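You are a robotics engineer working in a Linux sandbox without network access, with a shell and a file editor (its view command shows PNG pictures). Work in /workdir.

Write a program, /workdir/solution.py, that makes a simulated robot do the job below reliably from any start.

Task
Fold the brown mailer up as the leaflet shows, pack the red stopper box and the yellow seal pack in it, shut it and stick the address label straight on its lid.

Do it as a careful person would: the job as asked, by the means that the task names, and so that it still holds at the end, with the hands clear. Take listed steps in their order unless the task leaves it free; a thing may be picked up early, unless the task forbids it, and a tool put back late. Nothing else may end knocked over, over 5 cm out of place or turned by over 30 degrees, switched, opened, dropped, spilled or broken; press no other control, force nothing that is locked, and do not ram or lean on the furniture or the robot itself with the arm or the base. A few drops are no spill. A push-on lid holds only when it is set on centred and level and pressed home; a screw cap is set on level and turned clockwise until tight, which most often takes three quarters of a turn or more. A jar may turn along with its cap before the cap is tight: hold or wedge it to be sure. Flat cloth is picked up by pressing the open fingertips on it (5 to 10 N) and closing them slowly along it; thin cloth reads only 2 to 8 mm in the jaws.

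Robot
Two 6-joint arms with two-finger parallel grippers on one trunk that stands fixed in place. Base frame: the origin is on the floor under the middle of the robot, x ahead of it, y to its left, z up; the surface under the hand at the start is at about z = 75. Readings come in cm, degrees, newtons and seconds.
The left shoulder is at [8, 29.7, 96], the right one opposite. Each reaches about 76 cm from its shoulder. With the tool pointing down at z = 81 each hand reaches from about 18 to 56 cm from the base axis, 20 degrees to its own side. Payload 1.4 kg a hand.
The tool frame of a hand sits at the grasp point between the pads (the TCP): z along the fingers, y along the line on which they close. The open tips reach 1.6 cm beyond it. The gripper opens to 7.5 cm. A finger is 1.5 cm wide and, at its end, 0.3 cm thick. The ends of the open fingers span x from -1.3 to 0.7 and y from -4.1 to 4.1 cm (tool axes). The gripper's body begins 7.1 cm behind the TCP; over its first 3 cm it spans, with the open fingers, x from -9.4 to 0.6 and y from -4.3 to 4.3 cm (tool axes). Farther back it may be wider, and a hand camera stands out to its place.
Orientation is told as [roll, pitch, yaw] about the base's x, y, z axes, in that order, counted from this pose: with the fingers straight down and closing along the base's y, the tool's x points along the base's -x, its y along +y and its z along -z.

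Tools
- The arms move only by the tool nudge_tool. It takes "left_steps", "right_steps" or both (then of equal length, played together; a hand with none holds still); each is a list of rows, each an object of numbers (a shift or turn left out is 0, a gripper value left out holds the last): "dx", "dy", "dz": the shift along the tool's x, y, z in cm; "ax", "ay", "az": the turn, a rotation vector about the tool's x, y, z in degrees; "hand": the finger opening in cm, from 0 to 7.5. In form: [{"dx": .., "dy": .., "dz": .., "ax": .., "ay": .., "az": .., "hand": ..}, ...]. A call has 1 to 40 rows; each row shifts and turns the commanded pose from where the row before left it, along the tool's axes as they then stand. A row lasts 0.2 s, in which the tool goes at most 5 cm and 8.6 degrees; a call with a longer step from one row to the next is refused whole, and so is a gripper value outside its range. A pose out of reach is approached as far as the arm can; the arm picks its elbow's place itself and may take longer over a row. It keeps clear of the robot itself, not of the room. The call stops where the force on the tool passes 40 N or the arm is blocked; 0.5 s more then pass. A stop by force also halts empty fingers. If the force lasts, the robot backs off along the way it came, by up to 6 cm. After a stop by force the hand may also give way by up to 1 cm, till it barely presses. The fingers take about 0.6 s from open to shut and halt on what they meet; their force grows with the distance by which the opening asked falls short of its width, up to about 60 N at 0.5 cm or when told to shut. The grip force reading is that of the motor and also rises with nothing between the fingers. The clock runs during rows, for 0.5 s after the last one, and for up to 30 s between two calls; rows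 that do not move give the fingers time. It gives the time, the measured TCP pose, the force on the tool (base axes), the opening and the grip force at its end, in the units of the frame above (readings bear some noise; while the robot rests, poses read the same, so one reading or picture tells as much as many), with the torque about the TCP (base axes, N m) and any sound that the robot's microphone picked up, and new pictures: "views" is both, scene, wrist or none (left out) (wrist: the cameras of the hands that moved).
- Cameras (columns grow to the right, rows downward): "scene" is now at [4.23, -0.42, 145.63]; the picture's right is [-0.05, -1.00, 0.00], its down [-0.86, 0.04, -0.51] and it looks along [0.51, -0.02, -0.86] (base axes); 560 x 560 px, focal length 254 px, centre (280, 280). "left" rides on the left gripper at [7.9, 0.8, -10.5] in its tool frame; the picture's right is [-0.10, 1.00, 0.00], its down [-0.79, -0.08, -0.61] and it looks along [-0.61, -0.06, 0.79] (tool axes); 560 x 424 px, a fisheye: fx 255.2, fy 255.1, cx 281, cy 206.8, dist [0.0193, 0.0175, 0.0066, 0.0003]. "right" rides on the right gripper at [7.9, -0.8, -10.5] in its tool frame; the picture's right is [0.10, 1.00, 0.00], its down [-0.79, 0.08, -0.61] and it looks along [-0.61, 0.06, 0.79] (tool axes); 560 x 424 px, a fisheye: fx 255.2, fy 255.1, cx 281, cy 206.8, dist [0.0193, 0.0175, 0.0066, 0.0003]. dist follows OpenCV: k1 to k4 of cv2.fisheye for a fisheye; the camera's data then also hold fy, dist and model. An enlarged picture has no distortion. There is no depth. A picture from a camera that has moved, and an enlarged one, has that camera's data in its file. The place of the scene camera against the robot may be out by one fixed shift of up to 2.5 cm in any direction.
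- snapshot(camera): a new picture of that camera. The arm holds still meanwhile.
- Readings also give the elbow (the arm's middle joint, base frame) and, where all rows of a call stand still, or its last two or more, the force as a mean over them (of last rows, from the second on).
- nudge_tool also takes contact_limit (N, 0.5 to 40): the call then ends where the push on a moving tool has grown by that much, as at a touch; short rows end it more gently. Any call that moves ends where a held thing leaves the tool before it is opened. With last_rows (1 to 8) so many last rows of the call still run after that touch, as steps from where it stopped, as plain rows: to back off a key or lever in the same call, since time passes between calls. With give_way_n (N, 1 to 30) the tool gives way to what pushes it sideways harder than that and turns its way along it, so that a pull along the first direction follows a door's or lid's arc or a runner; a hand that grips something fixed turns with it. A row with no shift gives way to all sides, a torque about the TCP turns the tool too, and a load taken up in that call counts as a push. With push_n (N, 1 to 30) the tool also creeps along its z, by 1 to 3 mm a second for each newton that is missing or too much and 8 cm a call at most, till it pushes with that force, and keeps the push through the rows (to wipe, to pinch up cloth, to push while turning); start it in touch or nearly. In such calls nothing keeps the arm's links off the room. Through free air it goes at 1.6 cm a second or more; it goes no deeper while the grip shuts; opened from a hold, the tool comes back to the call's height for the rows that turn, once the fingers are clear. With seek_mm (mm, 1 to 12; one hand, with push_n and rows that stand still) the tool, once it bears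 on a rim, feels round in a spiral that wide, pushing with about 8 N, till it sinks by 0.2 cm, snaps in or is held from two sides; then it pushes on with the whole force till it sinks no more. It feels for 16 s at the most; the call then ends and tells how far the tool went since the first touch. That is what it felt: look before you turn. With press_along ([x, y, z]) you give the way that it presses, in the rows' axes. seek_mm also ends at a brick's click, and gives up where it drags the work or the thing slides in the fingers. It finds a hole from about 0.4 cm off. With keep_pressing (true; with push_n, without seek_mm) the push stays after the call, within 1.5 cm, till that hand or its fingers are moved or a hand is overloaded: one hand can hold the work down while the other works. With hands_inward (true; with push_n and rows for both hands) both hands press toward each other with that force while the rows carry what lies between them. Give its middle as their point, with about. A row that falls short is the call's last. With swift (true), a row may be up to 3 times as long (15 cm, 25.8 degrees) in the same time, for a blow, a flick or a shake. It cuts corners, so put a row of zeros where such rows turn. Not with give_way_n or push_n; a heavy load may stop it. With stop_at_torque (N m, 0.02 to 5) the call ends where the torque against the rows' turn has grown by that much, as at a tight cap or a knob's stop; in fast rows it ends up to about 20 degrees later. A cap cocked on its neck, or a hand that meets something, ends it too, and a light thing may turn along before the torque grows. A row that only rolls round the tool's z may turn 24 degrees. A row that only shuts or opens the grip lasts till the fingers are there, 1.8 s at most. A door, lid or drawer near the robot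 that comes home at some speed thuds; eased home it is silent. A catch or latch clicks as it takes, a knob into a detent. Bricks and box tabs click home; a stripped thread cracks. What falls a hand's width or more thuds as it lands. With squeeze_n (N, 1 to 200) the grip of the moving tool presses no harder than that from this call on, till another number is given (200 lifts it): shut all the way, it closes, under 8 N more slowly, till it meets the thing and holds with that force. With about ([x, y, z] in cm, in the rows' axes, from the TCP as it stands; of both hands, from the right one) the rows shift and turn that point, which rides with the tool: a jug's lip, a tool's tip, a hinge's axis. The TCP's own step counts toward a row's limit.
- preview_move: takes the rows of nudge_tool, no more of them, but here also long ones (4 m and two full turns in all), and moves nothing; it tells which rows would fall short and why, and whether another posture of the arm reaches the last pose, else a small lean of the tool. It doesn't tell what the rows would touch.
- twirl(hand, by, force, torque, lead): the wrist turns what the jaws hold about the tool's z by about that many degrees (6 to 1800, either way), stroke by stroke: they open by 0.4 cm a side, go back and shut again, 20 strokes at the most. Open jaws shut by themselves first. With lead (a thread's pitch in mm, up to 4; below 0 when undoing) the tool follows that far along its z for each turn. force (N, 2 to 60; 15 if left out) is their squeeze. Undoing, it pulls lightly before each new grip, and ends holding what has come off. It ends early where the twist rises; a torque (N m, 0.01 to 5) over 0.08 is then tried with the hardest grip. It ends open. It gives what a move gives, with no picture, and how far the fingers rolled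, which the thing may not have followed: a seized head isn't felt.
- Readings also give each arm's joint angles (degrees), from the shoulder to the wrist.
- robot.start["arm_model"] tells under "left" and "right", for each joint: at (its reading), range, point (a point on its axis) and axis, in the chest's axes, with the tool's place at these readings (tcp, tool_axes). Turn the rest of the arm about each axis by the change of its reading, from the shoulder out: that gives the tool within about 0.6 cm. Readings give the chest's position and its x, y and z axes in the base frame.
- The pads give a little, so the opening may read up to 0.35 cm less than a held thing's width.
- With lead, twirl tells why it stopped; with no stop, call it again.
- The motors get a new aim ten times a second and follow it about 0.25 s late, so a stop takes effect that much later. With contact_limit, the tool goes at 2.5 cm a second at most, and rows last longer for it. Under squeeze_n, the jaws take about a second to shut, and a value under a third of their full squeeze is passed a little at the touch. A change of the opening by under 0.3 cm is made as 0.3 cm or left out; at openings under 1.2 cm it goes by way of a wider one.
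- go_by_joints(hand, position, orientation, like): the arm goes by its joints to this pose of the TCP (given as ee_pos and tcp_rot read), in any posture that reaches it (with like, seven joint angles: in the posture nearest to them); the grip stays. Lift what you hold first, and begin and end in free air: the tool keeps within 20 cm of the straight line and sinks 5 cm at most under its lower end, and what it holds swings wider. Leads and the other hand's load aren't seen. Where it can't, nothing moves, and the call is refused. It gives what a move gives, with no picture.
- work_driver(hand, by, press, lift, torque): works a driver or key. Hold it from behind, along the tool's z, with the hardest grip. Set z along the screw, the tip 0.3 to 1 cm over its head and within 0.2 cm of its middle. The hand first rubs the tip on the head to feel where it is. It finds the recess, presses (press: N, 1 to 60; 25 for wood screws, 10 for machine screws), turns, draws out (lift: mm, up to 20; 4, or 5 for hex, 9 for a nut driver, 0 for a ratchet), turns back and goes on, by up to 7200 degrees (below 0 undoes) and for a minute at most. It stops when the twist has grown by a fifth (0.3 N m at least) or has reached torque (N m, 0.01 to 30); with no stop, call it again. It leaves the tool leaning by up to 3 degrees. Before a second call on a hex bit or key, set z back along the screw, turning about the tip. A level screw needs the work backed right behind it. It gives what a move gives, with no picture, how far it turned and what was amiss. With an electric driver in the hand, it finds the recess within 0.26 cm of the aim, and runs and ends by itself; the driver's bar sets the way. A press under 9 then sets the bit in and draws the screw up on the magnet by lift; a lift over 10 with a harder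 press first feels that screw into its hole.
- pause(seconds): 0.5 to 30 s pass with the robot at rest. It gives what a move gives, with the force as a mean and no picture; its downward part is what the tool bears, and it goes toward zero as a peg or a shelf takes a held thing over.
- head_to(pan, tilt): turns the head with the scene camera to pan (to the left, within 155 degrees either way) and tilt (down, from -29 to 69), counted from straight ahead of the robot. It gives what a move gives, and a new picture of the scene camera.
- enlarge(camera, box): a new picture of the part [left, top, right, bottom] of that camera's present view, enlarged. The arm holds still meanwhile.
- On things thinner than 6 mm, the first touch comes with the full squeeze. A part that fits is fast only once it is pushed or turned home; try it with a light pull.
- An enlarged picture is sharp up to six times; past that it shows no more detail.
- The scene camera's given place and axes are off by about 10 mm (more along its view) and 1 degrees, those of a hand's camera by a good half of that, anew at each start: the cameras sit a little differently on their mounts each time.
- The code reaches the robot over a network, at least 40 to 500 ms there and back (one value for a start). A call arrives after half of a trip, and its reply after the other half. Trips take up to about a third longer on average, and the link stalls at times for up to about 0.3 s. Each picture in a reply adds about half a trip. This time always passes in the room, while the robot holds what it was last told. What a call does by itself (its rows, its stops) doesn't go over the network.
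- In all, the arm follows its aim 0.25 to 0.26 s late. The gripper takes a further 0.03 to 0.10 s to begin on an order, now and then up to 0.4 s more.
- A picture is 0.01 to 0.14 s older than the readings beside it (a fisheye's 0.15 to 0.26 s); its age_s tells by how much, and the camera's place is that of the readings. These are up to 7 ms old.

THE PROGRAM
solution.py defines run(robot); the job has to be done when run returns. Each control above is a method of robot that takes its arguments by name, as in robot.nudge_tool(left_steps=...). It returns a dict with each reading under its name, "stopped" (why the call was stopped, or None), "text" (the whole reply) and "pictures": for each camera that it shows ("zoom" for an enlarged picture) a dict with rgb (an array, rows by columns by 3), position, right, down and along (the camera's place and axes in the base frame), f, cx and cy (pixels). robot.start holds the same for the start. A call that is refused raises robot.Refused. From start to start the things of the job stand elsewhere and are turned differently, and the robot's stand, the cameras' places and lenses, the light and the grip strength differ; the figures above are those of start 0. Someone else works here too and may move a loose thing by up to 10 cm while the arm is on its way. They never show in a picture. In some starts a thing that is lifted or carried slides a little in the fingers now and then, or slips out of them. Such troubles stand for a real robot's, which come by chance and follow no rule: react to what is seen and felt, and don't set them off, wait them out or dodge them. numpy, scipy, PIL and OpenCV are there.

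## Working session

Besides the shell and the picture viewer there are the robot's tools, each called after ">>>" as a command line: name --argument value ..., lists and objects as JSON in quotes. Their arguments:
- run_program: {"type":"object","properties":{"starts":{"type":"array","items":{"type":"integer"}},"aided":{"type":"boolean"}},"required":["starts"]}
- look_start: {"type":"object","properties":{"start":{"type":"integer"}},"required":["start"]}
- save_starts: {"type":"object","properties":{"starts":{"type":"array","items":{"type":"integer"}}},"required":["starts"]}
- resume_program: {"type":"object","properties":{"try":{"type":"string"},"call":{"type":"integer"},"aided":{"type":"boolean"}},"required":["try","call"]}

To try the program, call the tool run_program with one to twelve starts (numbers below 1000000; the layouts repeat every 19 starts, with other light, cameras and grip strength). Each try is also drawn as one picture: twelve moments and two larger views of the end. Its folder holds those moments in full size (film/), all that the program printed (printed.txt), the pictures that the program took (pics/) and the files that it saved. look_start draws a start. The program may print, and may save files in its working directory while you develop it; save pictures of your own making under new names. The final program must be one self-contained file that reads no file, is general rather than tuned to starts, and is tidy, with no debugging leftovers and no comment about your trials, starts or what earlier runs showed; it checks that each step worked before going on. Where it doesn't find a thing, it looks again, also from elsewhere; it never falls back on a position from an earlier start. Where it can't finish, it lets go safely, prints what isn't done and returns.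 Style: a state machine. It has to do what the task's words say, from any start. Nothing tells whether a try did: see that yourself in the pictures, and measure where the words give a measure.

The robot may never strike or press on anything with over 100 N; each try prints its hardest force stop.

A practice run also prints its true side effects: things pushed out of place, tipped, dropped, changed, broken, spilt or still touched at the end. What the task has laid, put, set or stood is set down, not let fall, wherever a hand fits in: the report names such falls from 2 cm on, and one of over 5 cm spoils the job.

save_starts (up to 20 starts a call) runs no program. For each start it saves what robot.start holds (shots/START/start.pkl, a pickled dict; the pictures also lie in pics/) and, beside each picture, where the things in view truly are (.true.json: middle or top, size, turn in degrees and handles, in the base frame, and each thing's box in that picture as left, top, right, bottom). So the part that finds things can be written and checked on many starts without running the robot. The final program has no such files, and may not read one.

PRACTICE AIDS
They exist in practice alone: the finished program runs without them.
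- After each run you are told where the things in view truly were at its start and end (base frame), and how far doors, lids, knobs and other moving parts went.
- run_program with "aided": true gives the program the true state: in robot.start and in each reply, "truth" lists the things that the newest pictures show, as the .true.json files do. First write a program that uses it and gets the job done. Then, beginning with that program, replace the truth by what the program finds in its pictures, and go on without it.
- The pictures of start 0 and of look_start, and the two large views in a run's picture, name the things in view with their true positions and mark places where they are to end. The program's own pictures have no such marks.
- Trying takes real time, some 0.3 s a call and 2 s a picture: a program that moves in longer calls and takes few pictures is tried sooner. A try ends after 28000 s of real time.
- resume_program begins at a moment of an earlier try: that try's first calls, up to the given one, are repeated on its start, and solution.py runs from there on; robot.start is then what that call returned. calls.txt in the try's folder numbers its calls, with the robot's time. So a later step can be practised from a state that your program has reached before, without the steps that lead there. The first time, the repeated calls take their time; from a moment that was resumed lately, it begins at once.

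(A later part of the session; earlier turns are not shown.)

```bash
cd /workdir/dev; cat fin/d_plan.py fin/e_eyes.py fin/z_dev.py build.py
```

```text
class Side:
    """The mailer's axes as one hand sees them: u toward the lid, w toward that hand's side, and z up."""

    def __init__(self, hand, origin, M):
        self.hand, self.sign, self.origin, self.M = hand, SIDE[hand], origin, M

    @classmethod
    def of(cls, hand, place):
        return cls(hand, vec(place[0], place[1], TABLE), turn(EZ, place[2]))

    def along(self, u, w, z):
        return self.M @ vec(u, self.sign * w, z)

    def at(self, u, w, z):
        return self.origin + self.along(u, w, z)

    def local(self, p):
        return (p - self.origin) @ self.M * vec(1, self.sign, 1)

    def tool(self, yaw=0, out=0, back=0, swing=0):
        """Tool axes: turned by yaw, with the hand leaning out to its side and back toward the robot."""
        s = self.sign
        return self.M @ turn(EX, -s * out) @ turn(EY, -back) @ turn(EX, -s * swing) @ turn(EZ, -s * yaw) @ DOWN

    def finger(self, which, opening):
        """A fingertip in tool axes: -1 is the inner or near finger, 1 the outer or far one, 0 the middle."""
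        return TIP + vec(0, self.sign * which * opening / 2, 0)

    def tip(self, spot, lean, opening=0, finger=0, force=None):
        """The pose that has a fingertip at spot and, if a force is given, pushes there with it."""
        point, R = self.at(*spot), self.tool(*lean)
        pose = Pose(point - R @ self.finger(finger, opening), R, opening)
        return pose if force is None else pushing(self.hand, pose, self.along(*force), point)


def put(points, place):
    """Points given in the mailer's axes, in the room."""
    return points @ turn(EZ, place[2]).T + vec(place[0], place[1], TABLE)


def carried(pose, start, goal):
    """The pose of a hand that holds the mailer, once that has gone from one place to another."""
    return shifted(swung(pose, vec(*start[:2], 0), turn(EZ, goal[2] - start[2])), vec(*(goal - start)[:2], 0))


def between(start, goal):
    count = max(np.linalg.norm((goal - start)[:2]) / 2.5, abs(goal[2] - start[2]) / 6)
    return np.linspace(start, goal, int(count) + 2)


def card_points(angles):
    """Points all over the mailer, in its own axes."""
    placed = placements(np.zeros(3), np.eye(3), angles)
    return np.vstack([FILLED[name] @ R.T + t for name, (R, t) in placed.items()])


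class Room:
    """The table's outline, and points on the things that must stay where they are."""

    def __init__(self, arms, outline, fixed):
        self.arms, self.outline, self.fixed, self.tree = arms, np.float32(outline), fixed, cKDTree(fixed)

    def inside(self, p):
        """How far a point lies within the table's edge."""
        return cv2.pointPolygonTest(self.outline, (float(p[0]), float(p[1])), True)

    def clearance(self, centres, radii=0.0):
        return (self.tree.query(centres, distance_upper_bound=10)[0] - radii).min()

    def takes(self, card, place, margin=2.0):
        """Whether the mailer lies firmly on the table there, clear of the other things."""
        return self.inside(put(vec(3, 0, 0), place)) > 6 and self.clearance(put(card, place)) > margin

    def admits(self, hand, pose, margin=1.0, joints=4):
        return self.arms.reaches(hand, pose, joints) and self.clearance(*pose_balls(hand, pose)) > margin


FLAT = card_points({})[::3]
LOW_CORNER = vec(0.6, 0, 1.6)
NOTCHES = {"wing": (13.75, 11.2, 0.3, 0.95), "back": (6.9, 15.6, 0.7, 0.7),
           "front": (-6.9, 15.6, -0.7, 0.7), "tuck": (25.3, 8.7, 0.57, 0.82)}
FACING = (("back", "front"), ("tuck", "front"), ("wing", "front"), ("wing", "wing"))
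PEG_PAIRS = list(dict.fromkeys(((a, s), (b, -s)) for pair in FACING for a, b in (pair, pair[::-1]) for s in (1, -1)))


def peg_spot(peg, place, out=0.0):
    """Where a fingertip stands in a notch of the flat blank's outline, or that far out of it."""
    (u, v, du, dv), s = NOTCHES[peg[0]], peg[1]
    return put(vec(u + du * out, s * (v + dv * out), 0), place)


def peg_pose(hand, spot):
    """The shut hand with its tip on spot, leaning away from its shoulder no more than its reach needs."""
    away = spot - vec(6, 30 * SIDE[hand], spot[2])
    lean = np.interp(np.linalg.norm(away), (22, 30, 44, 70), (-10, 0, 0, 57))
    R = turn(EZ, heading(away)) @ turn(EY, -lean) @ DOWN
    return Pose(spot - R @ LOW_CORNER, R, 0)


def pegs_fit(room, pair, place, out=0.0):
    poses = {}
    for hand, peg in zip(SIDE, pair):
        spot = peg_spot(peg, place, out)
        poses[hand] = peg_pose(hand, spot)
        if room.inside(spot) < 2 or poses[hand].R[2, 2] > -0.72 or not room.admits(hand, poses[hand], 1.5, 7):
            return False
    return gap(*(pose_balls(*item) for item in poses.items())) > 3.5 and room.takes(FLAT, place, 1.2 if out else 2)


def shoves(room, start, goal):
    """Strokes (a pair of notches and a place) that bring the flat blank from start to goal."""
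    def reached(place, pair, target):
        """How far toward target one stroke gets."""
        last = None
        if pegs_fit(room, pair, place, 2.5):
            for step in between(place, target)[1:]:
                if not pegs_fit(room, pair, step):
                    break
                last = step
        return last

    def finish(place):
        return next(([(pair, goal)] for pair in PEG_PAIRS if np.array_equal(reached(place, pair, goal), goal)), None)

    chance, tree, found = np.random.default_rng(0), [(start, [])], finish(start)
    for attempt in range(1500):
        if found and (len(found) < 3 or attempt > 600):
            break
        place, strokes = min((tree[i] for i in chance.integers(len(tree), size=2)),
                             key=lambda node: abs(node[0][2] - goal[2]) + 35 * len(node[1]))
        pair = PEG_PAIRS[chance.integers(len(PEG_PAIRS))]
        target = vec(chance.uniform(28, 48), chance.uniform(-10, 16), chance.uniform(place[2], goal[2]) + chance.normal(0, 15))
        end = reached(place, pair, target)
        if end is not None and (not found or len(strokes) + 2 < len(found)):
            tree.append((end, strokes + [(pair, end)]))
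            last = finish(end)
            found = tree[-1][1] + last if last else found
    if not found:
        raise Trouble("found no way to square up the blank")
    return found
SIZES = {"yellow seal pack": (9.5, 5.2, 1.8), "red stopper box": (7.5, 5.6, 2.8)}
LABEL = (8.5, 6.0, 0.0)
FEEDER = (12.0, 12.0, 7.5)
Item = namedtuple("Item", "place size")


def corners(size, base=0.0):
    """The corners of a block about the middle of its underside."""
    return np.array(list(itertools.product((-0.5, 0.5), (-0.5, 0.5), (0, 1)))) * size + EZ * base


def disc(radius):
    return cv2.getStructuringElement(cv2.MORPH_ELLIPSE, (2 * int(radius + 0.5) + 1,) * 2)


def ground(low, high, cell, height=0.0):
    """A grid of points over the table."""
    ticks = [np.arange(a, b, cell) for a, b in zip(low, high)]
    return np.stack(np.meshgrid(*ticks, [TABLE + height], indexing="ij"), -1)[:, :, 0]


def outside_of(outline, pixels):
    """How far each pixel lies outside the convex hull of the outline's points."""
    hull = outline[cv2.convexHull(outline.astype(np.float32), returnPoints=False)[:, 0]]
    normals = (np.roll(hull, -1, 0) - hull) @ vec((0, -1), (1, 0))
    normals /= np.linalg.norm(normals, axis=1, keepdims=True) + 1e-9
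    return (pixels @ normals.T - (hull * normals).sum(1)).max(1)


def overlay(view, mask, points, corners_at, guesses):
    """Move a convex thing, from the best of the guesses, till it covers what the mask shows at the points.

    Gives its parameters and the share of overlap.
    """
    pixels, shown = view.project(points), view.sample(mask.astype(np.float32), points[None])[0]

    def cover(x, blur):
        return expit(-outside_of(view.project(corners_at(x)), pixels) / view.scale(points[0]) / blur)

    x = min(guesses, key=lambda guess: np.abs(cover(guess, 0.3) - shown).sum())
    for blur in (0.3, 0.08):
        x = least_squares(lambda x: cover(x, blur) - shown, x, max_nfev=15, x_scale="jac").x
    covered = cover(x, 0.02)
    return x, np.minimum(covered, shown).sum() / max(np.maximum(covered, shown).sum(), 1)


class Eyes:
    """The scene camera, and how to find the things of the job in its pictures."""

    def __init__(self, arms):
        self.arms, self.fix, self.tint, self.overview = arms, (np.eye(3), np.zeros(3)), None, None

    def view(self, picture):
        centres, radii = (np.concatenate(part) for part in zip(*map(self.arms.balls, SIDE)))
        return View(picture, self.fix, (centres, radii + np.where(radii > 3, 1.1, 0.3)), self.tint)

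    def wide(self, pan=0, tilt=62):
        picture = self.arms.call("head_to", pan=pan, tilt=tilt)["pictures"]["scene"]
        if self.tint is None:
            self.tint = View(picture, self.fix).tint
        self.overview = self.view(picture)
        return self.overview

    def close(self, point, size):
        """An enlarged picture, size cm wide, round a point."""
        half = min(round(size / 2 * self.overview.scale(point)), 279)
        left, top = (int(x) for x in np.clip(self.overview.project(point) - half, 0, 559 - 2 * half))
        reply = self.arms.call("enlarge", camera="scene", box=[left, top, left + 2 * half, top + 2 * half])
        return self.view(reply["pictures"]["zoom"])

    def correct(self, T, start, end):
        """Put the camera right, so that what it showed at start it shows at end, turned by T."""
        R, shift = self.fix
        self.fix = T @ R, T @ (shift - start) + end
        self.overview = View(self.overview.picture, self.fix, self.overview.arms, self.tint)

    def find_blank(self):
        """The flat blank. Its size and flatness also tell the camera's height and tilt."""
        worth, shape = locate(self.overview, Shape(vec(38, 2, TABLE), np.eye(3), {}), 20, range(-180, 180, 5))
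        if worth < 0.25:
            return None
        view = self.close(shape.origin + 8 * shape.M[:, 0], 68)
        shape = refine(view, shape, (3, 3, 2, 1, 1, 4), {}, (1.0, 0.6, 0.4, 0.25, 0.15, 0.1))[0]
        met, count = support(view, shape).sum(1)
        note("blank", worth, met / count, shape.origin, rotvec(shape.M))
        if met < 0.3 * count:
            return None
        T = from_rotvec(np.degrees(np.cross(shape.M[:, 2], EZ)))
        origin = (view.position + T @ (shape.origin - view.position)) * vec(1, 1, 0) + EZ * TABLE
        self.correct(T, shape.origin, origin)
        return Shape(origin, turn(EZ, heading(T @ shape.M[:, 0])), {})

    def calibrate(self, blank, hands):
        """Put the camera's place over the table right by the fingertips that hover over the blank."""
        view = self.close(blank.origin + 8 * blank.M[:, 0], 68)
        wedge = np.array([(x, s * y, z) for z, y in ((1.6, 0.25), (-1.2, 0.75), (-5.9, 2.2))
                          for x in (0.6, z - 2.2) for s in (1, -1)])
        rows, errors = [(0, 0, 0.25), (0.1, 0, 0), (0, 0.1, 0)], [0, 0, 0]
        for hand in hands:
            pose, tip = self.arms.pose(hand), self.arms.point(hand, TIP)
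            shift, guesses = np.zeros(2), list(itertools.product(np.arange(-4, 4.1, 0.5), repeat=2))
            for radius in (7, 3.5):
                points = ground(tip[:2] + shift - radius, tip[:2] + shift + radius, radius / 24, tip[2] - TABLE)
                points = points[np.linalg.norm(points[..., :2] - tip[:2] - shift, axis=2) < radius]
                points = points[blank.first_hit(view.position, points)[0] >= 0]
                card = np.percentile(view.sample(view.light, points[None]), 75)
                shift, overlap = overlay(view, view.light < card - 0.45, points,
                                         lambda x: pose.p + wedge @ pose.R.T + vec(*x, 0), guesses)
                guesses = [shift]
            note("fingertip", hand, shift, overlap)
            if overlap > 0.65:
                lever = np.radians(np.cross(EZ, tip - blank.origin))
                rows += [(1, 0, lever[0]), (0, 1, lever[1])]
                errors += list(-shift)
        if len(rows) == 3:
            raise Trouble("did not see the fingertips")
        dx, dy, angle = np.linalg.lstsq(np.array(rows), errors, rcond=None)[0]
        self.correct(turn(EZ, angle), blank.origin, blank.origin + vec(dx, dy, 0))
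        return Shape(blank.origin + vec(dx, dy, 0), turn(EZ, angle) @ blank.M, {})

    def colour_mask(self, view, name):
        red, yellow = np.moveaxis(view.hues, 2, 0)
        if name.startswith("red"):
            return red - 1.4 * np.abs(yellow) > 0.09
        return (yellow - 2.2 * red > 0.13) & (red > -0.11) & (view.light > 3.8)

    def item_at(self, view, name, centre, height=0.0):
        """The item of that colour round centre, and how well it fits."""
        points = ground(centre[:2] - 8, centre[:2] + 8, 0.25, height + 1).reshape(-1, 3)
        points = points[view.shows(points)]
        if len(points) < 1000:
            return None, 0
        glare = view.light > max(5.4, np.median(view.sample(view.light, points[None])) + 0.12)
        mask = (self.colour_mask(view, name) | glare).astype(np.uint8)
        mask = cv2.morphologyEx(mask, cv2.MORPH_OPEN, disc(0.06 * view.scale(centre)))
        mask = ndimage.binary_fill_holes(cv2.morphologyEx(mask, cv2.MORPH_CLOSE, disc(0.9 * view.scale(centre))))
        inside = view.sample(mask.astype(np.float32), points[None])[0] > 0.5
        if inside.sum() < 150:
            return None, 0
        guesses = [vec(*np.median(points[inside], 0)[:2], yaw) for yaw in range(-90, 90, 15)]
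        length, width, thickness = SIZES[name]
        fits = []
        for size, bonus in (((length, width, thickness), 0.03), ((length, thickness, width), 0)):
            place, overlap = overlay(view, mask, points, lambda x: put(corners(size, height), x), guesses)
            fits.append((Item(place, size), overlap + bonus))
        return max(fits, key=lambda fit: fit[1])

    def find_item(self, name, near=None):
        """An item on the table: where it was last, or else anywhere in a new wide picture."""
        def candidates():
            if near is not None:
                yield vec(*near[:2], TABLE)
            view, grid = self.wide(), ground((15, -50), (90, 60), 0.4, 1.5)
            mask = view.sample(self.colour_mask(view, name).astype(np.float32), grid) > 0.5
            mask = cv2.morphologyEx(mask.astype(np.uint8), cv2.MORPH_CLOSE, disc(4))
            _, _, stats, middles = cv2.connectedComponentsWithStats(cv2.morphologyEx(mask, cv2.MORPH_OPEN, disc(2)))
            areas = stats[:, cv2.CC_STAT_AREA] * 0.4 ** 2
            for i in np.argsort(np.abs(np.log(areas / 60)))[:3]:
                if 8 < areas[i] < 140:
                    yield grid[round(middles[i, 1]), round(middles[i, 0])]

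        for centre in candidates():
            for _ in range(2):
                item, overlap = self.item_at(self.close(centre, 26), name, centre)
                note("item", name, item and item.place, overlap)
                if item is None or np.linalg.norm(item.place[:2] - centre[:2]) < 3:
                    break
                centre = vec(*item.place[:2], TABLE)
            if overlap > 0.78:
                return item
        return None

    def paper_at(self, view, points, corners_at, guesses):
        """Fit the label to the white paper that the picture shows at the points."""
        points = points[view.shows(points)]
        if len(points) < 500:
            return guesses[0], 0
        paper = np.percentile(view.sample(view.light, points[None]), 95)
        mask = ndimage.binary_fill_holes((view.light > paper - 0.3) & (view.brown < 0.6)).astype(np.uint8)
        mask = cv2.morphologyEx(mask, cv2.MORPH_CLOSE, disc(0.5 * view.scale(points[0])))
        return overlay(view, ndimage.binary_fill_holes(mask), points, corners_at, guesses)

    def find_label(self):
        """The label's place on its feeder; its heading runs from its free end to the feeder."""
        grid = ground((22, -62), (78, 20), 0.5, FEEDER[2])
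        light, best = self.overview.sample(self.overview.light, grid), (0, None)
        cells = ground((-11, -11), (11.1, 11.1), 0.5) - EZ * TABLE
        for yaw in range(-80, 81, 10):
            along, across, _ = np.moveaxis(cells @ turn(EZ, yaw), 2, 0)
            paper = (np.abs(along) < LABEL[0] / 2) & (np.abs(across) < LABEL[1] / 2)
            feeder = (np.abs(along - 2) < 7) & (np.abs(across) < 5.5) & ~paper
            template = paper / paper.sum() - feeder / feeder.sum()
            score = cv2.matchTemplate(light, template.astype(np.float32), cv2.TM_CCORR)
            if score.max() > best[0]:
                best = score.max(), vec(*grid[22:, 22:][np.unravel_index(score.argmax(), score.shape)][:2], yaw)
        worth, place = best
        if worth < 0.5:
            return None
        view = self.close(put(EZ * FEEDER[2], place), 24)
        points = put(ground((-6.5, -5), (6.5, 5), 0.15, FEEDER[2] - TABLE).reshape(-1, 3), place)
        place, overlap = self.paper_at(view, points, lambda x: put(corners(LABEL, FEEDER[2]), x), [place])
        note("label", worth, place, overlap)
        return place if overlap > 0.8 else None

    def map_room(self, blank, items, label):
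        """The table's outline, and points on all that stands on it and is not to be moved."""
        view, cell = self.overview, 0.5
        grid = ground((17.5, -70), (88, 65), cell)
        pixels = view.project(grid.reshape(-1, 3))

        def round_about(points, margin):
            near = outside_of(view.project(points), pixels) < margin * view.scale(points[0])
            return near.reshape(grid.shape[:2])

        logs = view.sample(view.logs, grid)
        steep = sum(ndimage.gaussian_gradient_magnitude(logs[..., i], 0.8) for i in range(3)) > 0.13
        gray = np.linalg.norm(view.sample(cv2.GaussianBlur(view.hues, (0, 0), 1.5), grid), axis=2) < 0.1
        loose = ndimage.binary_dilation((blank.first_hit(view.position, grid.reshape(-1, 3))[0] >= 0)
                                        .reshape(gray.shape), disc(4))
        parts, _ = ndimage.label(ndimage.binary_opening(gray & ~steep, disc(2)))
        beside = parts[ndimage.binary_dilation(loose, disc(3)) & (parts > 0) & (grid[..., 0] > blank.origin[0])]
        table = np.isin(parts, np.flatnonzero(np.bincount(beside, minlength=1) > 20))
        (front, right, _), (back, left, _) = np.percentile(grid[table], (0.2, 99.8), axis=0) + vec((-1,), (1,))
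        feeder = vec(*put(vec(4.15, 0, 0), label)[:2], label[2])
        for item in items:
            loose |= round_about(put(corners(item.size), item.place), 3)
        unknown = ~(table | loose | round_about(put(corners(FEEDER), feeder), 2.5))
        unknown &= view.shows(grid.reshape(-1, 3)).reshape(table.shape) & (grid[..., 0] > front + 3)
        unknown = ndimage.binary_opening(unknown & (grid[..., 1] < left - 3) & (grid[..., 0] < back), disc(5))
        rim = unknown & ~ndimage.binary_erosion(unknown, disc(1))
        low = ndimage.binary_dilation(view.sample(view.hues[..., 0], grid) > 0.6, disc(8))
        fixed = [block_points(feeder, feeder[2], FEEDER), put(corners(LABEL, FEEDER[2]), label)]
        fixed += [grid[rim & (~low | (z < 4))][::2] + EZ * z for z in np.arange(0, 26, 1.75)]
        return Room(rectangle(front, back, right, left), np.vstack(fixed))
import pickle as _pickle, time as _time
_LOG = []
def note(*a):
    def f(x):
        if isinstance(x, (float, np.floating)): return '%.2f' % x
        if isinstance(x, np.ndarray): return str(np.round(x, 1).tolist()).replace(' ', '')
        return str(x)
    print(len(_LOG), *map(f, a), file=open('log.txt', 'a'))
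class Logged:
    def __init__(s, robot):
        s.robot = robot; s.start = robot.start; s.Refused = robot.Refused; s.last = dict(robot.start); s.said = {}
    def __getattr__(s, name):
        def call(**k):
            r = getattr(s.robot, name)(**k); s.last.update(r)
            keep = {a: b for a, b in s.last.items() if a not in ('text', 'arm_model', 'heard', 'pictures', 'truth') and 'reach' not in a}
            keep.update({a: b for a, b in r.items() if a != 'text'})
            _LOG.append((name, k, keep))
            for a, b in r.items():
                if (a in ('heard', 'stopped') and b) or 'out of reach' in a: note('  !!', a, str(b)[:170])
            for h in SIDE:
                if h + '_steps' in k:
                    p, R = vec(*r[h + '_ee_pos']), from_rpy(r[h + '_tcp_rot'])
                    note('   .', h[0], 't%.0f' % r['time'], 'tip', p + R @ TIP, 'F', vec(*r[h + '_ft_force']), 'o', r[h + '_opening'])
            if name == 'enlarge':
                out = []
                for t in [t for t in r.get('truth', []) if 'centre' in t]:
                    n = t['name'].replace('brown mailer', '').strip().replace('left ', 'L').replace('right ', 'R').replace('front ', 'f').replace('back ', 'b').replace(' wall', '').replace('lid wing', 'wing').replace(' flap', '')
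                    v = round(t['now']) if 'now' in t else '%s %s %s' % (str(t['centre']).replace(' ', ''), t['yaw'] + (90 if n in ('', 'address label') else 0), t['tilt'])
                    if s.said.get(n, 0) != v: out.append('%s %s' % (n[:6] or 'M', v))
                    s.said[n] = v
                if out: note('  T', '; '.join(out))
            return r
        return call
def save_log(): _pickle.dump(_LOG, open('log.pkl', 'wb'))
# build.py FILE ... [-o OUT] : concatenate; with --final strip the notes
import sys,re
def source(files,final=False):
    s='\n\n'.join(open('/workdir/dev/'+f).read() for f in files)
    if final: s=re.sub(r'(?m)^\s*note\(.*\n','',s)
    return s
if __name__=='__main__':
    s=source([a for a in sys.argv[1:] if a[0]!='-'],'--final' in sys.argv);compile(s,'s','exec');open('/workdir/solution.py','w').write(s);print(len(s.split('\n')),'lines')
```

```bash
cd /workdir/dev; cat f2.py
```

```text
class Frame:
    """The mailer's frame as one hand sees it: u toward the lid, w toward that hand's side, z up."""
    def __init__(s,h,o,M): s.h,s.o,s.M,s.s=h,o,M,SIDE[h]
    def d(s,u,w,z): return s.M@vec(u,s.s*w,z)
    def p(s,u,w,z): return s.o+s.d(u,w,z)
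    def R(s,yaw=0,out=0,back=0,swing=0):
        return s.M@turn(EX,-s.s*out)@turn(EY,-back)@turn(EX,-s.s*swing)@turn(EZ,-s.s*yaw)@DOWN
    def way(s,tip,R,o=0,finger=0,F=None):
        # finger: -1 the inner one (at yaw 0; the near one at yaw 90), +1 the outer one
        off=TIP+vec(0,s.s*finger*o/2,0);t=s.p(*tip);R=s.R(*R)
        return at(t,R,o,off) if F is None else push(s.h,t,R,s.d(*F),o,off)
def fr(g,h): return Frame(h,*g.box)
def see(g,size=50,**expect):
    g.angles.update({n.replace('_',' '):a for n,a in expect.items()});g.zoom(g.box[0]+EZ*4,size);g.truth();g.box=frame(g)
def angle(g,n): return g.angles.get(n,90)
def go(g,h,ways,**k): return g.move({h:ways},**k)
def rise(g,h,dz=14,o=None):
    p,R=g.pose(h);go(g,h,[(p,R,None),(p+EZ*dz,R,o)],speed=2)
def away(g,h,o=0): go(g,h,g.jpath(h,vec(30,SIDE[h]*27,93),DOWN,o))
def press(g,h,u,w,R,F=15,o=0,high=12):
    f=fr(g,h)
    go(g,h,g.jpath(h,*f.way((u,w,high),R,o))+[f.way((u,w,1.5),R,o)])
    go(g,h,[f.way((u,w,.25),R,o),f.way((u,w,.25),R,o,F=(0,0,-F))],speed=.6)
def arc(r,a,n=0):
    a=np.radians(a);return r*np.cos(a)+n*np.sin(a),r*np.sin(a)-n*np.cos(a)
def back_ear(g,h):
    f=fr(g,h);k=OTHER[h];U=8.5;b=P_['earback']
    press(g,k,U,5.5,(0,15,b))
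    go(g,h,g.jpath(h,*f.way((U,16.4,9),(0,7,b),7.5,1))+[f.way((U,16.4,1.3),(0,7,b),7.5,1)])
    go(g,h,[f.way((U,16.4,0),(0,7,b),7.5,1,(0,0,-3)),f.way((U,15.1,0),(0,7,b),7.5,1,(0,-5,-3))],speed=.5)
    W=[]
    for a in (7,14,21,28,35,42):
        w,z=arc(5.6,a);fw,fz=arc(-5,a,-1)
        W.append(f.way((U,9.48+w,z+.3),(0,7-.6*a,b),7.5,1,(0,fw,fz)))
    go(g,h,W,speed=.6)
    go(g,h,[f.way((U,15.2,5),(0,-15,b),7.5,1),f.way((U,17,6),(0,7,b),7.5,1),f.way((U,17.3,4),(0,35,b),0),f.way((U,16.6,1.2),(0,35,b),0)])
    see(g)
    W=[f.way((U,16,.3),(0,35,b)),f.way((U,13.7,.4),(0,35,b))]
    for a in range(20,171,15):
        w,z=arc(4.2,a,.3);fw,fz=arc(0,a,-1.5)
        W.append(f.way((U,9.48+w,z+.12),(0,35-max(0,a-110)*.5,b),F=(0,fw,fz)))
    W.append(f.way((U,5.5,.8),(0,5,b),F=(0,0,-3)))
    go(g,h,W,speed=1);see(g)
    go(g,h,[f.way((U,6,3),(0,5,b)),f.way((U,9,5),(0,10,b)),f.way((U,11,9),(0,10,b))],speed=1.5)
    rise(g,k,10);see(g)
def unpinch(g,h,o=5,dz=7):
    p,R=g.pose(h);go(g,h,[(p,R,None),(p,R,o),(p+EZ*dz,R,o)],speed=2)
def carry(g,h,c,yaw=0,speed=1.5):
    o,M=g.box;T=turn(EZ,yaw)@M.T;p,R=g.cmd[h];o1=vec(*c,75)
    go(g,h,[(o1+T@(p-o),T@R,None)],speed=speed);g.box=(o1,turn(EZ,yaw))
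def haul(g,h,c,yaw=0):
    grip_ear(g,h,0,25);see(g);carry(g,h,c,yaw);see(g)
def grip_ear(g,h,a,b):
    f=fr(g,h);u,z=arc(4.2,a,-4.0);R=f.R(0,0,b);p=f.p(6.15+u,9.48,z+.12)
    go(g,h,g.jpath(h,p+EZ*6,R,4)+[(p,R,4)]);go(g,h,[(p,R,0)],squeeze_n=200)
    return g.pose(h)+(a,)
def tip_up(g,k,a):
    f=fr(g,k);T=turn(f.d(1,0,0),-a*f.s);c=f.p(0,9.8,0);p,R=g.cmd[k]
    return (c+T@(p-c),T@R,None)

MY=1.6
def about(pose,c,T): return (c+T@(pose[0]-c),T@pose[1])+tuple(pose[2:])
def servo(g,h,p,n=3,tol=.25,most=3):
    for i in range(n):
        e=p-g.pose(h)[0]
        if np.linalg.norm(e)<tol: break
        e*=min(1,most/np.linalg.norm(e));go(g,h,[(g.cmd[h][0]+e*.9,g.cmd[h][1],None)],speed=.6)
def front_wall(g,h):
    k=OTHER[h];V=2;t=P_['out'];L=45;f=fr(g,h);keep=g.cmd[k]+(None,);o=7.5;R=(90,0,L,t)
    go(g,h,g.jpath(h,*f.way((-15,V,7),R,o,-1)))
    go(g,k,[about(keep,f.p(13,0,0),turn(g.box[1]@EY,12))],speed=.6,spin=3);see(g);f=fr(g,h)
    go(g,h,[f.way((-14.5,V,1.1),R,o,-1),f.way((-12,V,1.1),R,o,-1),f.way((-10.3,V,1.6),R,o,-1)],speed=1)
    go(g,k,[keep],speed=.6,spin=3);unpinch(g,k,3,8);see(g)
    press(g,k,2.5,2.5,(25,20,8),F=20);see(g);f=fr(g,h)
    W=[];r=5.5;F=MY*19/r
    for a in range(30,136,15):
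        u,z=arc(r,a,.3+1.2*max(0,1-a/75));fu,fz=arc(0,a,-F)
        W.append(f.way((-6.15-u,V,z+.12),R,o,-1,F=(-fu,0,fz)))
    go(g,h,W,speed=1);see(g)
    for N in P_['NN']:
        u,z=arc(6,160,.3);fu,fz=arc(0,160,-N);go(g,h,[f.way((-6.15-u,V,z+.12),R,o,-1,F=(-fu,0,fz))],speed=.6);see(g)
    if P_['hold']: g.call('pause',seconds=P_['hold']);see(g)
    go(g,h,[f.way((u,V,z),R,o,-1) for u,z in ((-1.5,3),(-5,5.5),(-8,8))]+[f.way((-8,V+8,13),(90,t,10),o,-1)],speed=1.5)
    see(g)
def ear_pose(f,e,o,r=3.7,z=3.8,du=0):
    P=f.way((-6.15+du,9.48+r,z),(-90,0,0),o);return about(P,f.p(-6.15,9.48,0),turn(EZ,-f.s*e))
def front_ear(g,h):
    f=fr(g,h);E=P_['E'][h=='right']
    go(g,h,g.jpath(h,*ear_pose(f,10,7.5,2.7,10,-1.8))+[ear_pose(f,10,7.5,2.7,3.8,-1.8)])
    go(g,h,[ear_pose(f,10,o,r,3.8,du) for o,r,du in ((6,2.8,-1.4),(4.5,3,-1),(3,3.3,-.5),(1.5,3.6,0),(0,3.7,0),(0,3.7,0))],speed=1,squeeze_n=200);see(g)
    go(g,h,[ear_pose(f,e,0) for e in np.linspace(10,E,11)],speed=1);see(g)
    if P_['ehold']: g.call('pause',seconds=P_['ehold']);see(g)
    go(g,h,[ear_pose(f,e,0) for e in np.linspace(E,90,5)]+[ear_pose(f,90,3),ear_pose(f,90,3,z=9)],speed=1.5);see(g)
def turn_ear(g,h,grip,angles,F=6,slide=0,drag=0):
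    f=fr(g,h);p,R,a0=grip;c=f.p(6.15,9.48,.12);W=[]
    for a,s in zip(angles,np.broadcast_to(slide,len(angles))):
        T=turn(g.box[1]@-EY,a-a0);M=MY*19*min(1,a/14);d=f.d(s,0,0)
        W.append(pushing(h,c+d+T@(p-c),T@R,-F*EZ+f.d(drag,0,0),c+d+f.d(-M/F,0,0))+(None,))
    go(g,h,W,speed=.8,spin=4)
def back_wall(g,h):
    k=OTHER[h];b=P_['b0']
    away(g,h);G=g.pose(k)+(0,);turn_ear(g,k,G,[0,15,38]);see(g)
    G=grip_ear(g,h,angle(g,'back wall'),b);turn_ear(g,h,G,[G[2]]);unpinch(g,k,3,0)
    f=fr(g,k);p,R=g.cmd[k];go(g,k,[(p-R[:,2]*7,R,3),(p-R[:,2]*7+f.d(-3,10,3),f.R(0,10,20),3)]);see(g)
    aim=P_['aim'];S=P_['sx']-g.box[0][0];turn_ear(g,h,G,np.linspace(G[2],aim,5),slide=np.linspace(0,S,5),F=P_['bF'],drag=P_['drag']);box=g.box;see(g)
    for i in range(3):
        a=angle(g,'back wall')
        if abs(a-P_['aim'])<1.5: break
        aim+=P_['aim']-a;now=g.box;g.box=box;turn_ear(g,h,G,[aim],slide=S);see(g)
def side(g,h):
    f=fr(g,h);k=OTHER[h];U=P_['U'];b=P_['sb'];keep=g.cmd[k]+(None,)
    go(g,h,g.jpath(h,*f.way((U,27,8),(0,40,15),0)))
    go(g,k,[tip_up(g,k,12)],speed=.5,spin=3)
    go(g,h,[f.way((U,26,2.5),(0,40,15),0),f.way((U,22.4,3),(0,40,15),0)],speed=1.5)
    go(g,k,[keep],speed=.5,spin=3);see(g,60);f=fr(g,h)
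    W=[f.way((U,w,z),(0,t,b),o,-1,(0,-fw,fz)) for w,z,t,o,fw,fz in ((19.7,7.4,42,2,.7,.7),(15.8,10.5,45,5,1.3,0),(12,11.3,45,6.7,1.5,-.5),(8.7,11,45,6.7,1.7,-1))]
    W+=[f.way((U,10,z),(0,t,b),o,1,(0,-P_['N'],-2)) for z,t,o in ((5.2,45,6.7),(5,27,6.1),(4.4,8,5.4))]
    go(g,h,W,speed=1,squeeze_n=200);see(g,40)
def palm(g,h,o,F,U=2,b=40,z=.9):
    f=fr(g,h);p,R,_=f.way((U,9.5,z),(0,0,b),0);return pushing(h,p,R,-F*EZ,p+R@vec(.6,0,-7.1))+(o,)
def clinch(g,h):
    f=fr(g,h);U=P_['U'];b=P_['sb'];Z=P_['Z'];B=P_['cb'];U2=P_['cu']
    go(g,h,[f.way((u,10,z),(0,0,l),o,1,(0,-2,-3)) for u,z,l,o in ((U,3,b,4.8),(U2,Z,B,4.6))],speed=.8,spin=3)
    go(g,h,[f.way((U2,10,Z+.2),(0,0,B),o,1,(0,0,0)) for o in (3.5,2.5,1.5)]+[f.way((U2,9.5,Z+.2),(0,0,B),0)],speed=.5);see(g,30)
    for i in range(3):
        g.heard=None;f=fr(g,h);go(g,h,[g.cmd[h]+(0,)],squeeze_n=P_['sq']);see(g,30)
        go(g,h,[palm(g,h,0,F,U2,B,P_['pz']) for F in (4,P_['pF'])],speed=.4);see(g,30)
        if g.heard: break
        P=g.cmd[h]+(0,);go(g,h,[about(P,f.p(0,9.5,7.5),turn(f.M@EX,a)) for a in (4,-4,0)],speed=.5,spin=2);see(g,30)
        if g.heard: break
        go(g,h,[g.pose(h)+(0,)],squeeze_n=200);see(g,30)
    go(g,h,[g.cmd[h]+(2.2,)],squeeze_n=200);see(g,30)
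    go(g,h,[palm(g,h,2.2,0,U2,B,2.5),fr(g,h).way((0,9.5,3),(0,0,32),2.2)],speed=1);see(g,30)
    if abs(angle(g,h+' wall top')-90)>12: raise SystemExit
def wing_pose(f,th,ph,o,F=0,tool=None):
    P=f.way((6.25,12.7,15),(90,P_["wo"],0),o)
    if tool is not None: P=about(P,f.p(6.25,11.7,0),turn(EZ,f.s*(tool-th)))
    p,R,o=about(about(P,f.p(6.25,8.7,0),turn(EZ,f.s*th)),f.p(6.25,0,7.2),turn(f.M@EY,-ph))
    return (p,R,o) if not F else pushing(f.h,p,R,-F*EZ,f.p(6.25-min(1,ph/14)*MY*8.7/F,8.7,7.2))+(o,)
def lid_frame(g,h):
    f=fr(g,h);b=angle(g,'back wall');return shifted(f,f.d(7.1*np.cos(np.radians(b)),0,0)),b-90+angle(g,'lid')
def shifted(f,d,a=0): return Frame(f.h,f.o+d,turn(EZ,a)@f.M)
def wings(g):
    F={h:lid_frame(g,h)[0] for h in SIDE};PH=P_['ph'];TH=P_['th'];A=P_['th0']
    for h,f in F.items():
        p,R,o=wing_pose(f,0,0,7,tool=A);go(g,h,g.jpath(h,p-R[:,2]*6,R,7)+[(p,R,7)])
    g.move({h:[wing_pose(f,A*k,0,o,tool=A) for k,o in ((0,5),(.3,3),(.6,1.5),(1,0),(1,0))] for h,f in F.items()},squeeze_n=200);see(g)
    g.move({h:[wing_pose(f,th,0,0,1.5) for th in np.linspace(A,TH,7)] for h,f in F.items()},speed=1.5,spin=5);see(g)
    g.move({h:[wing_pose(f,TH,PH*k,0,P_['wF']) for k in np.linspace(0,1,6)] for h,f in F.items()},speed=1.5,spin=4);see(g,lid=47,tuck_flap=-8)
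    g.lid=F['left'],PH-2;go(g,'right',[wing_pose(F['right'],TH,PH,0,P_['wF2'])]);leave_wing(g,'left')
def leave_wing(g,h):
    p,R=g.pose(h);go(g,h,[(p,R,None),(p,R,1.5)]);go(g,h,[(p-R[:,2]*5.5,R,1.5)],speed=1)
    go(g,h,[(p-R[:,2]*5.5+fr(g,h).d(3,5,3),R,1.5)]);see(g)
def e2(a): return vec(-np.sin(np.radians(a)),np.cos(np.radians(a)))
def blade(f,h,ph,t,lean,d,gap=0,F=None):
    E=vec(6.25,7.2)+12*e2(ph)+6.56*e2(ph+t)+gap*e2(45+lean);R=f.R(0,P_['tout'],lean);P=f.p(E[0],P_['tv'],E[1]);p=P-R@vec(-.6-d,0,1.6-d)
    return (p,R,0) if F is None else pushing(h,p,R,f.d(F[0],0,F[1]),P)+(0,)
def edge_force(ph,t,ML,x):
    N=26*x/6.56;C=np.clip((N*(6.56+12*np.cos(np.radians(t)))-ML)/(12*np.sin(np.radians(max(t,1)))),0,P_['Cmax'])
    return N*e2(ph+t+90)-C*e2(ph+t)
def on_lid(f,a,r,F=(0,0),gap=0,v=2,R=None):
    L=vec(6.25,7.2)+r*e2(a)+(.15+gap)*e2(a-90);R=f.R(*(R or (P_['ly'],P_['lo'],0)));P=f.p(L[0],v,L[1]);p=P-R@vec(.4,0,1.6)
    return pushing(f.h,p,R,f.d(F[0],0,F[1]),P)+(0,)
def lid_felt(g,f):
    p,R=g.pose(f.h);u,_,z=f.M.T@(p+R@vec(.4,0,1.6)-f.o);return np.degrees(np.arctan2(6.25-u,z-7.2))+1
def lid_force(a,N): return N*e2(a+90)-.35*N*e2(a)*min(1,(90-a)/30)
def lower_lid(g,k):
    f,ph=g.lid;r=8.5;R=(0,40,0)
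    go(g,k,g.jpath(k,*on_lid(f,ph,r,gap=4,R=R))+[on_lid(f,ph,r,gap=1,R=R)])
    go(g,k,[on_lid(f,ph,r,lid_force(ph,2.5),R=R)],speed=.6);leave_wing(g,OTHER[k]);f,ph=lid_frame(g,k);A=P_['LA'];N=4
    for j in range(2):
        go(g,k,[on_lid(f,a,r,lid_force(a,n),R=R) for a,n in zip(np.linspace(ph,A,4),np.linspace(2.5,N,4))],speed=.8)
        for i in range(3):
            e=A-lid_felt(g,f)
            if e<2.5 or e>30: break
            N+=e*.0175*r/.45;go(g,k,[on_lid(f,A,r,lid_force(A,N),R=R)],speed=.5)
        g.note('   T felt %.0f N %.1f'%(lid_felt(g,f),N));see(g)
        go(g,k,[on_lid(f,A,r,R=R),on_lid(f,42,r,gap=2,R=R)],speed=1);see(g,lid=46,tuck_flap=0);f,ph=lid_frame(g,k)
        if ph>42: break
        A+=47-ph
def bracing(g,H=0,gap=(0,0)):
    f,_=g.hold;R=f.R(P_['by'],P_['bo'],P_['bl']);C=f.p(6.4+gap[0],P_['bv'],7.3+gap[1]);p=C-R@vec(.6,-.7*f.s,-1.4)
    return (p,R,0) if H is None else pushing(f.h,p,R,f.d(-P_['bH']-H,0,-P_['bV']),C)+(0,)
def brace(g,k):
    g.hold=lid_frame(g,k)
    go(g,k,[bracing(g,None,(1,5)),bracing(g,None,(1.5,.5))],speed=1.5);go(g,k,[bracing(g,None),bracing(g)],speed=.6);see(g)
def hold_lid(g,k):
    f,ph=lid_frame(g,k);r=P_['r2']
    go(g,k,[bracing(g,None,(.7,0)),bracing(g,None,(1,5)),on_lid(f,ph,r,gap=1.5)],speed=1.5);see(g);f,ph=lid_frame(g,k)
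    servo(g,k,on_lid(f,ph,r,gap=1.5)[0],1);f.o=f.o+g.cmd[k][0]-on_lid(f,ph,r,gap=1.5)[0];g.hold=f,ph
    go(g,k,[on_lid(f,ph,r),holding(g,0)],speed=.5);see(g)
def holding(g,H,V=0,a=None):
    f,ph=g.hold;return on_lid(f,a or ph,P_['r2'],(-2-H,-P_['V4']-V))
def pinch_tuck(f,ph,t,o,back=0,F=(0,0)):
    K=vec(6.25,7.2)+12*e2(ph);d=e2(ph+t);P=K+5.2*d;sg=np.radians(P_['sg'])
    D=f.d(d[0],0,d[1]);W=f.d(0,1,0);R=axes(-np.cos(sg)*W-np.sin(sg)*D,W*np.sin(sg)-D*np.cos(sg));p=f.p(P[0],P_['pv'],P[1])-R[:,2]*back
    return pushing(f.h,p,R,f.d(F[0],0,F[1]),p)+(o,)
def crease_tuck(g,h):
    f,ph=lid_frame(g,h);t0=angle(g,'tuck flap');A=P_['pa'];T=P_['al']-A
    go(g,h,g.jpath(h,*pinch_tuck(f,ph,t0,4,6))+[pinch_tuck(f,ph,t0,4)]);go(g,h,[pinch_tuck(f,ph,t0,0)],squeeze_n=200);see(g)
    go(g,h,[pinch_tuck(f,ph+(A-ph)*x,t0+(T-t0)*x,0,F=-1.5*min(1,2*x)*e2(A+90)) for x in np.linspace(0,1,5)],speed=.8,spin=4);see(g)
    go(g,h,[pinch_tuck(f,A,T/2,0),pinch_tuck(f,A,T/2,2),pinch_tuck(f,A,T/2,2,6)],speed=1.5);see(g,lid=A,tuck_flap=12)
def tuck(g,h):
    f,ph=lid_frame(g,h);t0=angle(g,'tuck flap');d=P_['ed'];k=OTHER[h]
    go(g,h,g.jpath(h,*blade(f,h,ph,t0,0,d,3))+[blade(f,h,ph,t0,0,d,.5)])
    for W in P_['TT']:
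        g.move({h:[blade(f,h,a,t,max(0,a+t-118),d,F=edge_force(a,t,ML,x)) for a,t,ML,x in W],k:[bracing(g,1.5*x) for a,t,ML,x in W]},speed=.6);see(g)
    g.move({h:[blade(f,h,45,t,max(0,45+t-118),d) for t in (80,60,45)]+[blade(f,h,45,45,0,d,2)],k:[bracing(g)]},speed=1.5);see(g,lid=45,tuck_flap=48)
def shut(g,h):
    k=OTHER[h];f,ph=lid_frame(g,h);t0=angle(g,'tuck flap');d=P_['d'];T=P_['T'];L0=P_['L0'];N=P_['MT']/d;A=np.clip(ph,40,48);O=P_['o0'];L1=P_['L1']
    def near(ph,t,gap=0): return vec(6.25,7.2)+12*e2(ph)+d*e2(ph+t)-(.15+gap)*e2(ph+t+90)
    def way(L,lean,o,F=(0,0),finger=-1): return f.way((L[0],P_['sv'],L[1]),(90,0,lean,P_['OUT']),o,finger,(F[0],0,F[1]))
    def off(L):
        p,R=g.pose(h);return L-(f.M.T@(p+R@vec(0,-f.s*g.now[h+'_opening']/2,1.6)-f.o))[[0,2]]
    go(g,h,g.jpath(h,*way(near(ph,t0,4),L1,O))+[way(near(ph,t0,1),L1,O)]);X=np.linspace(0,1,6)
    g.move({h:[way(near(ph+(A-ph)*x,t0+(T-t0)*x),L1+(L0-L1)*x,O,N*x*e2(A+t0+(T-t0)*x+90)-P_['C2']*np.sin(3.14*x)**.5*e2(A+t0+(T-t0)*x)) for x in X],k:[bracing(g,1.5*x) for x in X]},speed=.8,spin=4);see(g)
    f=lid_frame(g,h)[0];o=d*np.sin(np.radians(T))/np.sin(np.radians(90-A+L0))+P_['loose'];F=N*e2(A+T+90);B=np.zeros(2)
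    def correct(L):
        e=off(L);g.note('   T off',np.round(e,1),np.round(F+B,1));return np.clip(e,-1.5,1.5)*vec(1/.75,1/.3)*.8*(np.abs(e)>.25)
    n=e2(A+T+90)
    for i in range(3):
        ph,t=lid_frame(g,h)[1],angle(g,'tuck flap');m=e2(ph+t+90);slip=-.7*(off(near(ph,t))@m)*m;f.o=f.o+f.d(slip[0],0,slip[1])
        B+=correct(near(A,T))
        if t>110 or ph>56: break
        go(g,h,[way(near(A,T),L0,O,F+B)],speed=.5);see(g);f=lid_frame(g,h)[0]
    go(g,h,[way(near(A,T),L0,x,F+B) for x in (5.2,o+.4,o)],speed=.5);see(g)
    B+=correct(near(A,T));a=A
    for i in range(8):
        a=min(a+7,P_['low']);F=N*e2(a+T+90)+P_['TN']*e2(a+90)*min(1,(i+1)/2)
        go(g,h,[way(near(a,T),L0+(a-A)*P_['follow'],o,F+B)],speed=.6,spin=3)
        if P_['dbg']: see(g)
        e=off(near(a,T));B+=correct(near(a,T))
        if a>=P_['low'] and e[1]>-.5: break
    def far(a,r,lean,o,N,gap=0): return way(vec(6.25,7.2)+r*e2(a)+(.15+gap)*e2(a-90),lean,o,N*e2(a+90),1)
    g.move({h:[far(a+1,8,30,5,6),far(a+2,8,18,6,6),far(a+4,8.3,10,7.5,6)],k:[bracing(g)]},speed=.6,spin=4);see(g,lid=70)
    go(g,h,[far(80,8.6,8,7.5,7),far(90,9,5,7.5,8),far(90,9,5,7.5,15)],speed=.6);see(g)
    go(g,k,[bracing(g,None,(1,0)),bracing(g,None,(2,8))],speed=1.5);rise(g,h,8);g.call('pause',seconds=P_['wait']);see(g,26)
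def thing(g,n):
    g.zoom(g.items[n],26);t=[t for t in g.now['truth'] if t['name']==n][0];g.items[n]=vec(*t['centre']);g.note('   item',t['centre'],t['yaw'],t['tilt']);return t
def pick(g,h,n,leans,backs=(0,)):
    t=thing(g,n);c=vec(*t['centre'][:2],75.8);best=None
    for lean in leans:
        for back in backs:
            for k in (0,180):
                M=turn(EZ,t['yaw']+k);R=M@turn(EY,-lean)@DOWN;p=c-M[:,0]*back-R@TIP
                if best is None and min(joints_for(h,p+EZ*z,R)[1] for z in (0,5))>6: best=(p,R,lean,back)
    if best is None: return
    p,R,lean,back=best;go(g,h,g.jpath(h,p+EZ*5,R,7.5));servo(g,h,p+EZ*5);d=g.cmd[h][0]-p-EZ*5
    go(g,h,[(p+d,R,7.5)],speed=1);servo(g,h,p,1);go(g,h,[g.cmd[h]+(0,)],squeeze_n=25);thing(g,n)
    go(g,h,[(p+EZ*5,R,0)],speed=1);thing(g,n);return lean,back,t['size'][1]
def pack(g,h,n,v):
    away(g,h,7.5);g.zoom(g.items[n],26);G=pick(g,h,n,(30,35,25,40))
    if not G:
        lean,back,w=pick(g,h,n,(50,60,70,75),(1,2,3));R=turn(EY,-lean)@DOWN;p=vec(57-back,32,75.8)-R@TIP
        go(g,h,[(p+EZ*4,R,0)],speed=1.5);go(g,h,[(p+EZ*.5,R,0)],speed=.6);servo(g,h,p,2);go(g,h,[g.cmd[h]+(7.5,),(p+EZ*6,R,7.5)],speed=1.5)
        g.items[n]=vec(57,32,76);away(g,h,7.5);G=pick(g,h,n,(30,35,25,40))
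    lean,back,w=G;see(g);f=fr(g,h);R=(0,0,lean);u=.4-back
    go(g,h,[(g.cmd[h][0]+EZ*5,g.cmd[h][1],0),f.way((u-1,27,11.5),R),f.way((u-3,22,11.5),R),f.way((u-3,v,11.5),R),f.way((u,v,10),R)],speed=2);servo(g,h,f.way((u,v,10),R)[0])
    go(g,h,[(g.cmd[h][0]-EZ*8,g.cmd[h][1],0)],speed=1);servo(g,h,f.way((u,v,1.15),R)[0],2);g.items[n]=f.p(u,v,1);thing(g,n)
    go(g,h,[g.cmd[h]+(w+.7,)]);go(g,h,[(g.cmd[h][0]+f.d(-1,-np.sign(v)*.4,10),g.cmd[h][1],None)],speed=1);go(g,h,[f.way((-4,16,13),R,w+.7)]);thing(g,n);see(g)
def label(g,az,p):
    h='right';go(g,h,g.jpath(h,vec(20,-50,97),DOWN,4.5));g.head(-35,55);g.items['address label']=vec(41,-40,82.5);t=thing(g,'address label');L=vec(*t['centre']);d=turn(EZ,t['yaw']+90)@EX
    def look(at,size=22):
        g.zoom(at,size);g.note('   label',[(x['centre'],x['yaw'],x['tilt']) for x in g.now['truth'] if 'label' in x['name']])
    z=turn(EZ,az)@d;lat=np.cross(EZ,z);R=turn(lat,p)@axes(z,lat);off=1.2*az/30;tip=L-d*2.95-np.cross(EZ,d)*off
    go(g,h,g.jpath(h,*at(tip-z*3+EZ*7,R,4.5))+[at(tip-z*3,R,4.5)]);go(g,h,[at(tip,R,4.5)],speed=1,views='wrist');look(L)
    go(g,h,[at(tip,R,0)],squeeze_n=15,views='wrist');look(L)
    go(g,h,[at(tip+EZ*2-d,R,0)],speed=.5);go(g,h,[at(tip+EZ*8-d*2,R,0)],speed=1,views='wrist');look(L+EZ*5)
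    inhand=R.T@turn(lat,p)@np.c_[d,np.cross(EZ,d),EZ];g.head(0,62);see(g);o,M=g.box;o=o+EZ*7.25
    def way(q,far,lift,op=0):
        B=M@turn(EY,q);return at(o+M@vec(4.25-far,-1.75-off,.25+lift),B@inhand.T,op)
    go(g,h,g.jpath(h,*way(35,5.9,12))+[way(35,5.9,6)],views='wrist');look(o+EZ*4,26)
    go(g,h,[way(35,5.9,4.1)],speed=.5);look(o,26);go(g,h,[way(35,6.7,2.5),way(35,7.1,1)],speed=.5,views='wrist');look(o,26)
    k='left';f=shifted(fr(g,k),EZ*7.25);R=(70,35,5);go(g,k,g.jpath(k,*f.way((2,-.5,6),R))+[f.way((2,-.5,1.5),R)]);go(g,k,[f.way((2,-.5,.25),R,F=(0,0,-6))],speed=.6);look(o,26)
    go(g,h,[way(35,7.1,1.3,1.3)]);go(g,h,[way(35,10,1.3,1.3)],speed=.5);go(g,h,[way(35,11,8,1.3)],views='wrist');look(o,26);see(g)
    rise(g,'left',8);away(g,h);away(g,'left');look(o,26);see(g,26)
P_=dict(MT=23,o0=5.6,L1=18,ly=40,sg=75,pv=3,pa=45,al=81,wo=27,E=(160,160),ehold=0,Z=1.7,cb=38,cu=1.5,sq=5,pz=1.2,pF=12,cx=43,earback=4,b0=-2,sb=32,U=-.5,N=4,aim=88,out=20,sx=40,bx=37,bF=4,drag=1.5,NN=(14,22),hold=0,eo=(2.3,2.3),ph=49,lo=40,lv=2,ll=-12,lr=8,Cmax=14,d2=4.4,L2=55,M3=55,A3=65,r2=4.3,V4=4.5,H4=2,C2=2,C3=1.5,V5=5.5,A2=46,M2=30,T2=119,dbg=1,ed2=1.2,th=95,wait=2,ed=2,LA=66,sv=-1.5,tout=20,tv=1,H=3,V=5,TT=(((47,22,12,.35),(48,32,15,.8),(49,42,15,1)),((48,55,12,1),(46,70,10,1)),((45,85,5,1),(44,100,5,1))),d=4.3,OUT=25,TN=3,V2=.5,V3=5,H3=-1.5,tight=.6,follow=.5,L0=32,loose=.2,low=67,by=30,bo=45,bl=3,bv=2,bH=2.5,bV=5,th0=20,wF=2.5,wF2=5,T=118)
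def stage(g,n):
    if n==0: away(g,'left');back_ear(g,'left');back_ear(g,'right');see(g)
    if n==1: away(g,'right');haul(g,'left',(P_['cx'],1))
    if n==2: front_wall(g,'right');rise(g,'left',12);away(g,'left');see(g)
    if n==3:
        haul(g,'right',(P_['bx'],0));front_ear(g,'left');g.G=grip_ear(g,'left',0,P_['b0']);unpinch(g,'right',3,9);see(g);front_ear(g,'right')
    if n==4: back_wall(g,'right')
    if n==5: side(g,'left');clinch(g,'left')
    if n==6:
        go(g,'left',[g.cmd['left']+(0,)],squeeze_n=25);unpinch(g,'right',3,8);p,R=g.cmd['left'];go(g,'left',[(p+vec(44,7,75)-g.box[0]*vec(1,1,0)-EZ*75,R,0)],speed=1);see(g);carry(g,'left',(43.5,7),2);see(g)
        go(g,'right',[fr(g,'right').way((-2,16,11),(0,10,30),0)]);side(g,'right');clinch(g,'right')
        for h in SIDE: unpinch(g,h,3,7);p,R=g.cmd[h];go(g,h,[(p+fr(g,h).d(-3,10,3),R,3)])
        see(g)
    if n==6.5: away(g,'right');pack(g,'left','yellow seal pack',-3.1);pack(g,'left','red stopper box',3.2);away(g,'left')
    if n==7: wings(g);lower_lid(g,'left');brace(g,'left')
    if n==8: crease_tuck(g,'right')
    if n==8.5: tuck(g,'right')
    if n==9: shut(g,'right')
    if n==10: label(g,35,20)

def run(robot):
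    V=FP[robot.start['pictures']['scene']['f']]
    g=Rig(robot);g.items={'red stopper box':vec(49.5,30.2,76),'yellow seal pack':vec(71,26,76)};g.truth();g.head(0,62);g.box=frame(g);g.truth()
    g.fixed=[block_points(vec(45.2,-39.5,0),0,(12,12,7.5))]
    try:
        P_.update(NN=(20,))
        if V==1: P_.update(sq=8,pF=16)
        if V==2: P_.update(sv=-1,sq=3)
        if V==3: P_.update(Z=2.3,sq=12,pF=20)
        for n in (0,1,2,3,4,5,6,6.5,7,8,8.5,9,10):
            if n==6.5 and V>=2: continue
            g.note('== stage',n);stage(g,n);g.save()
    finally: g.save()
```

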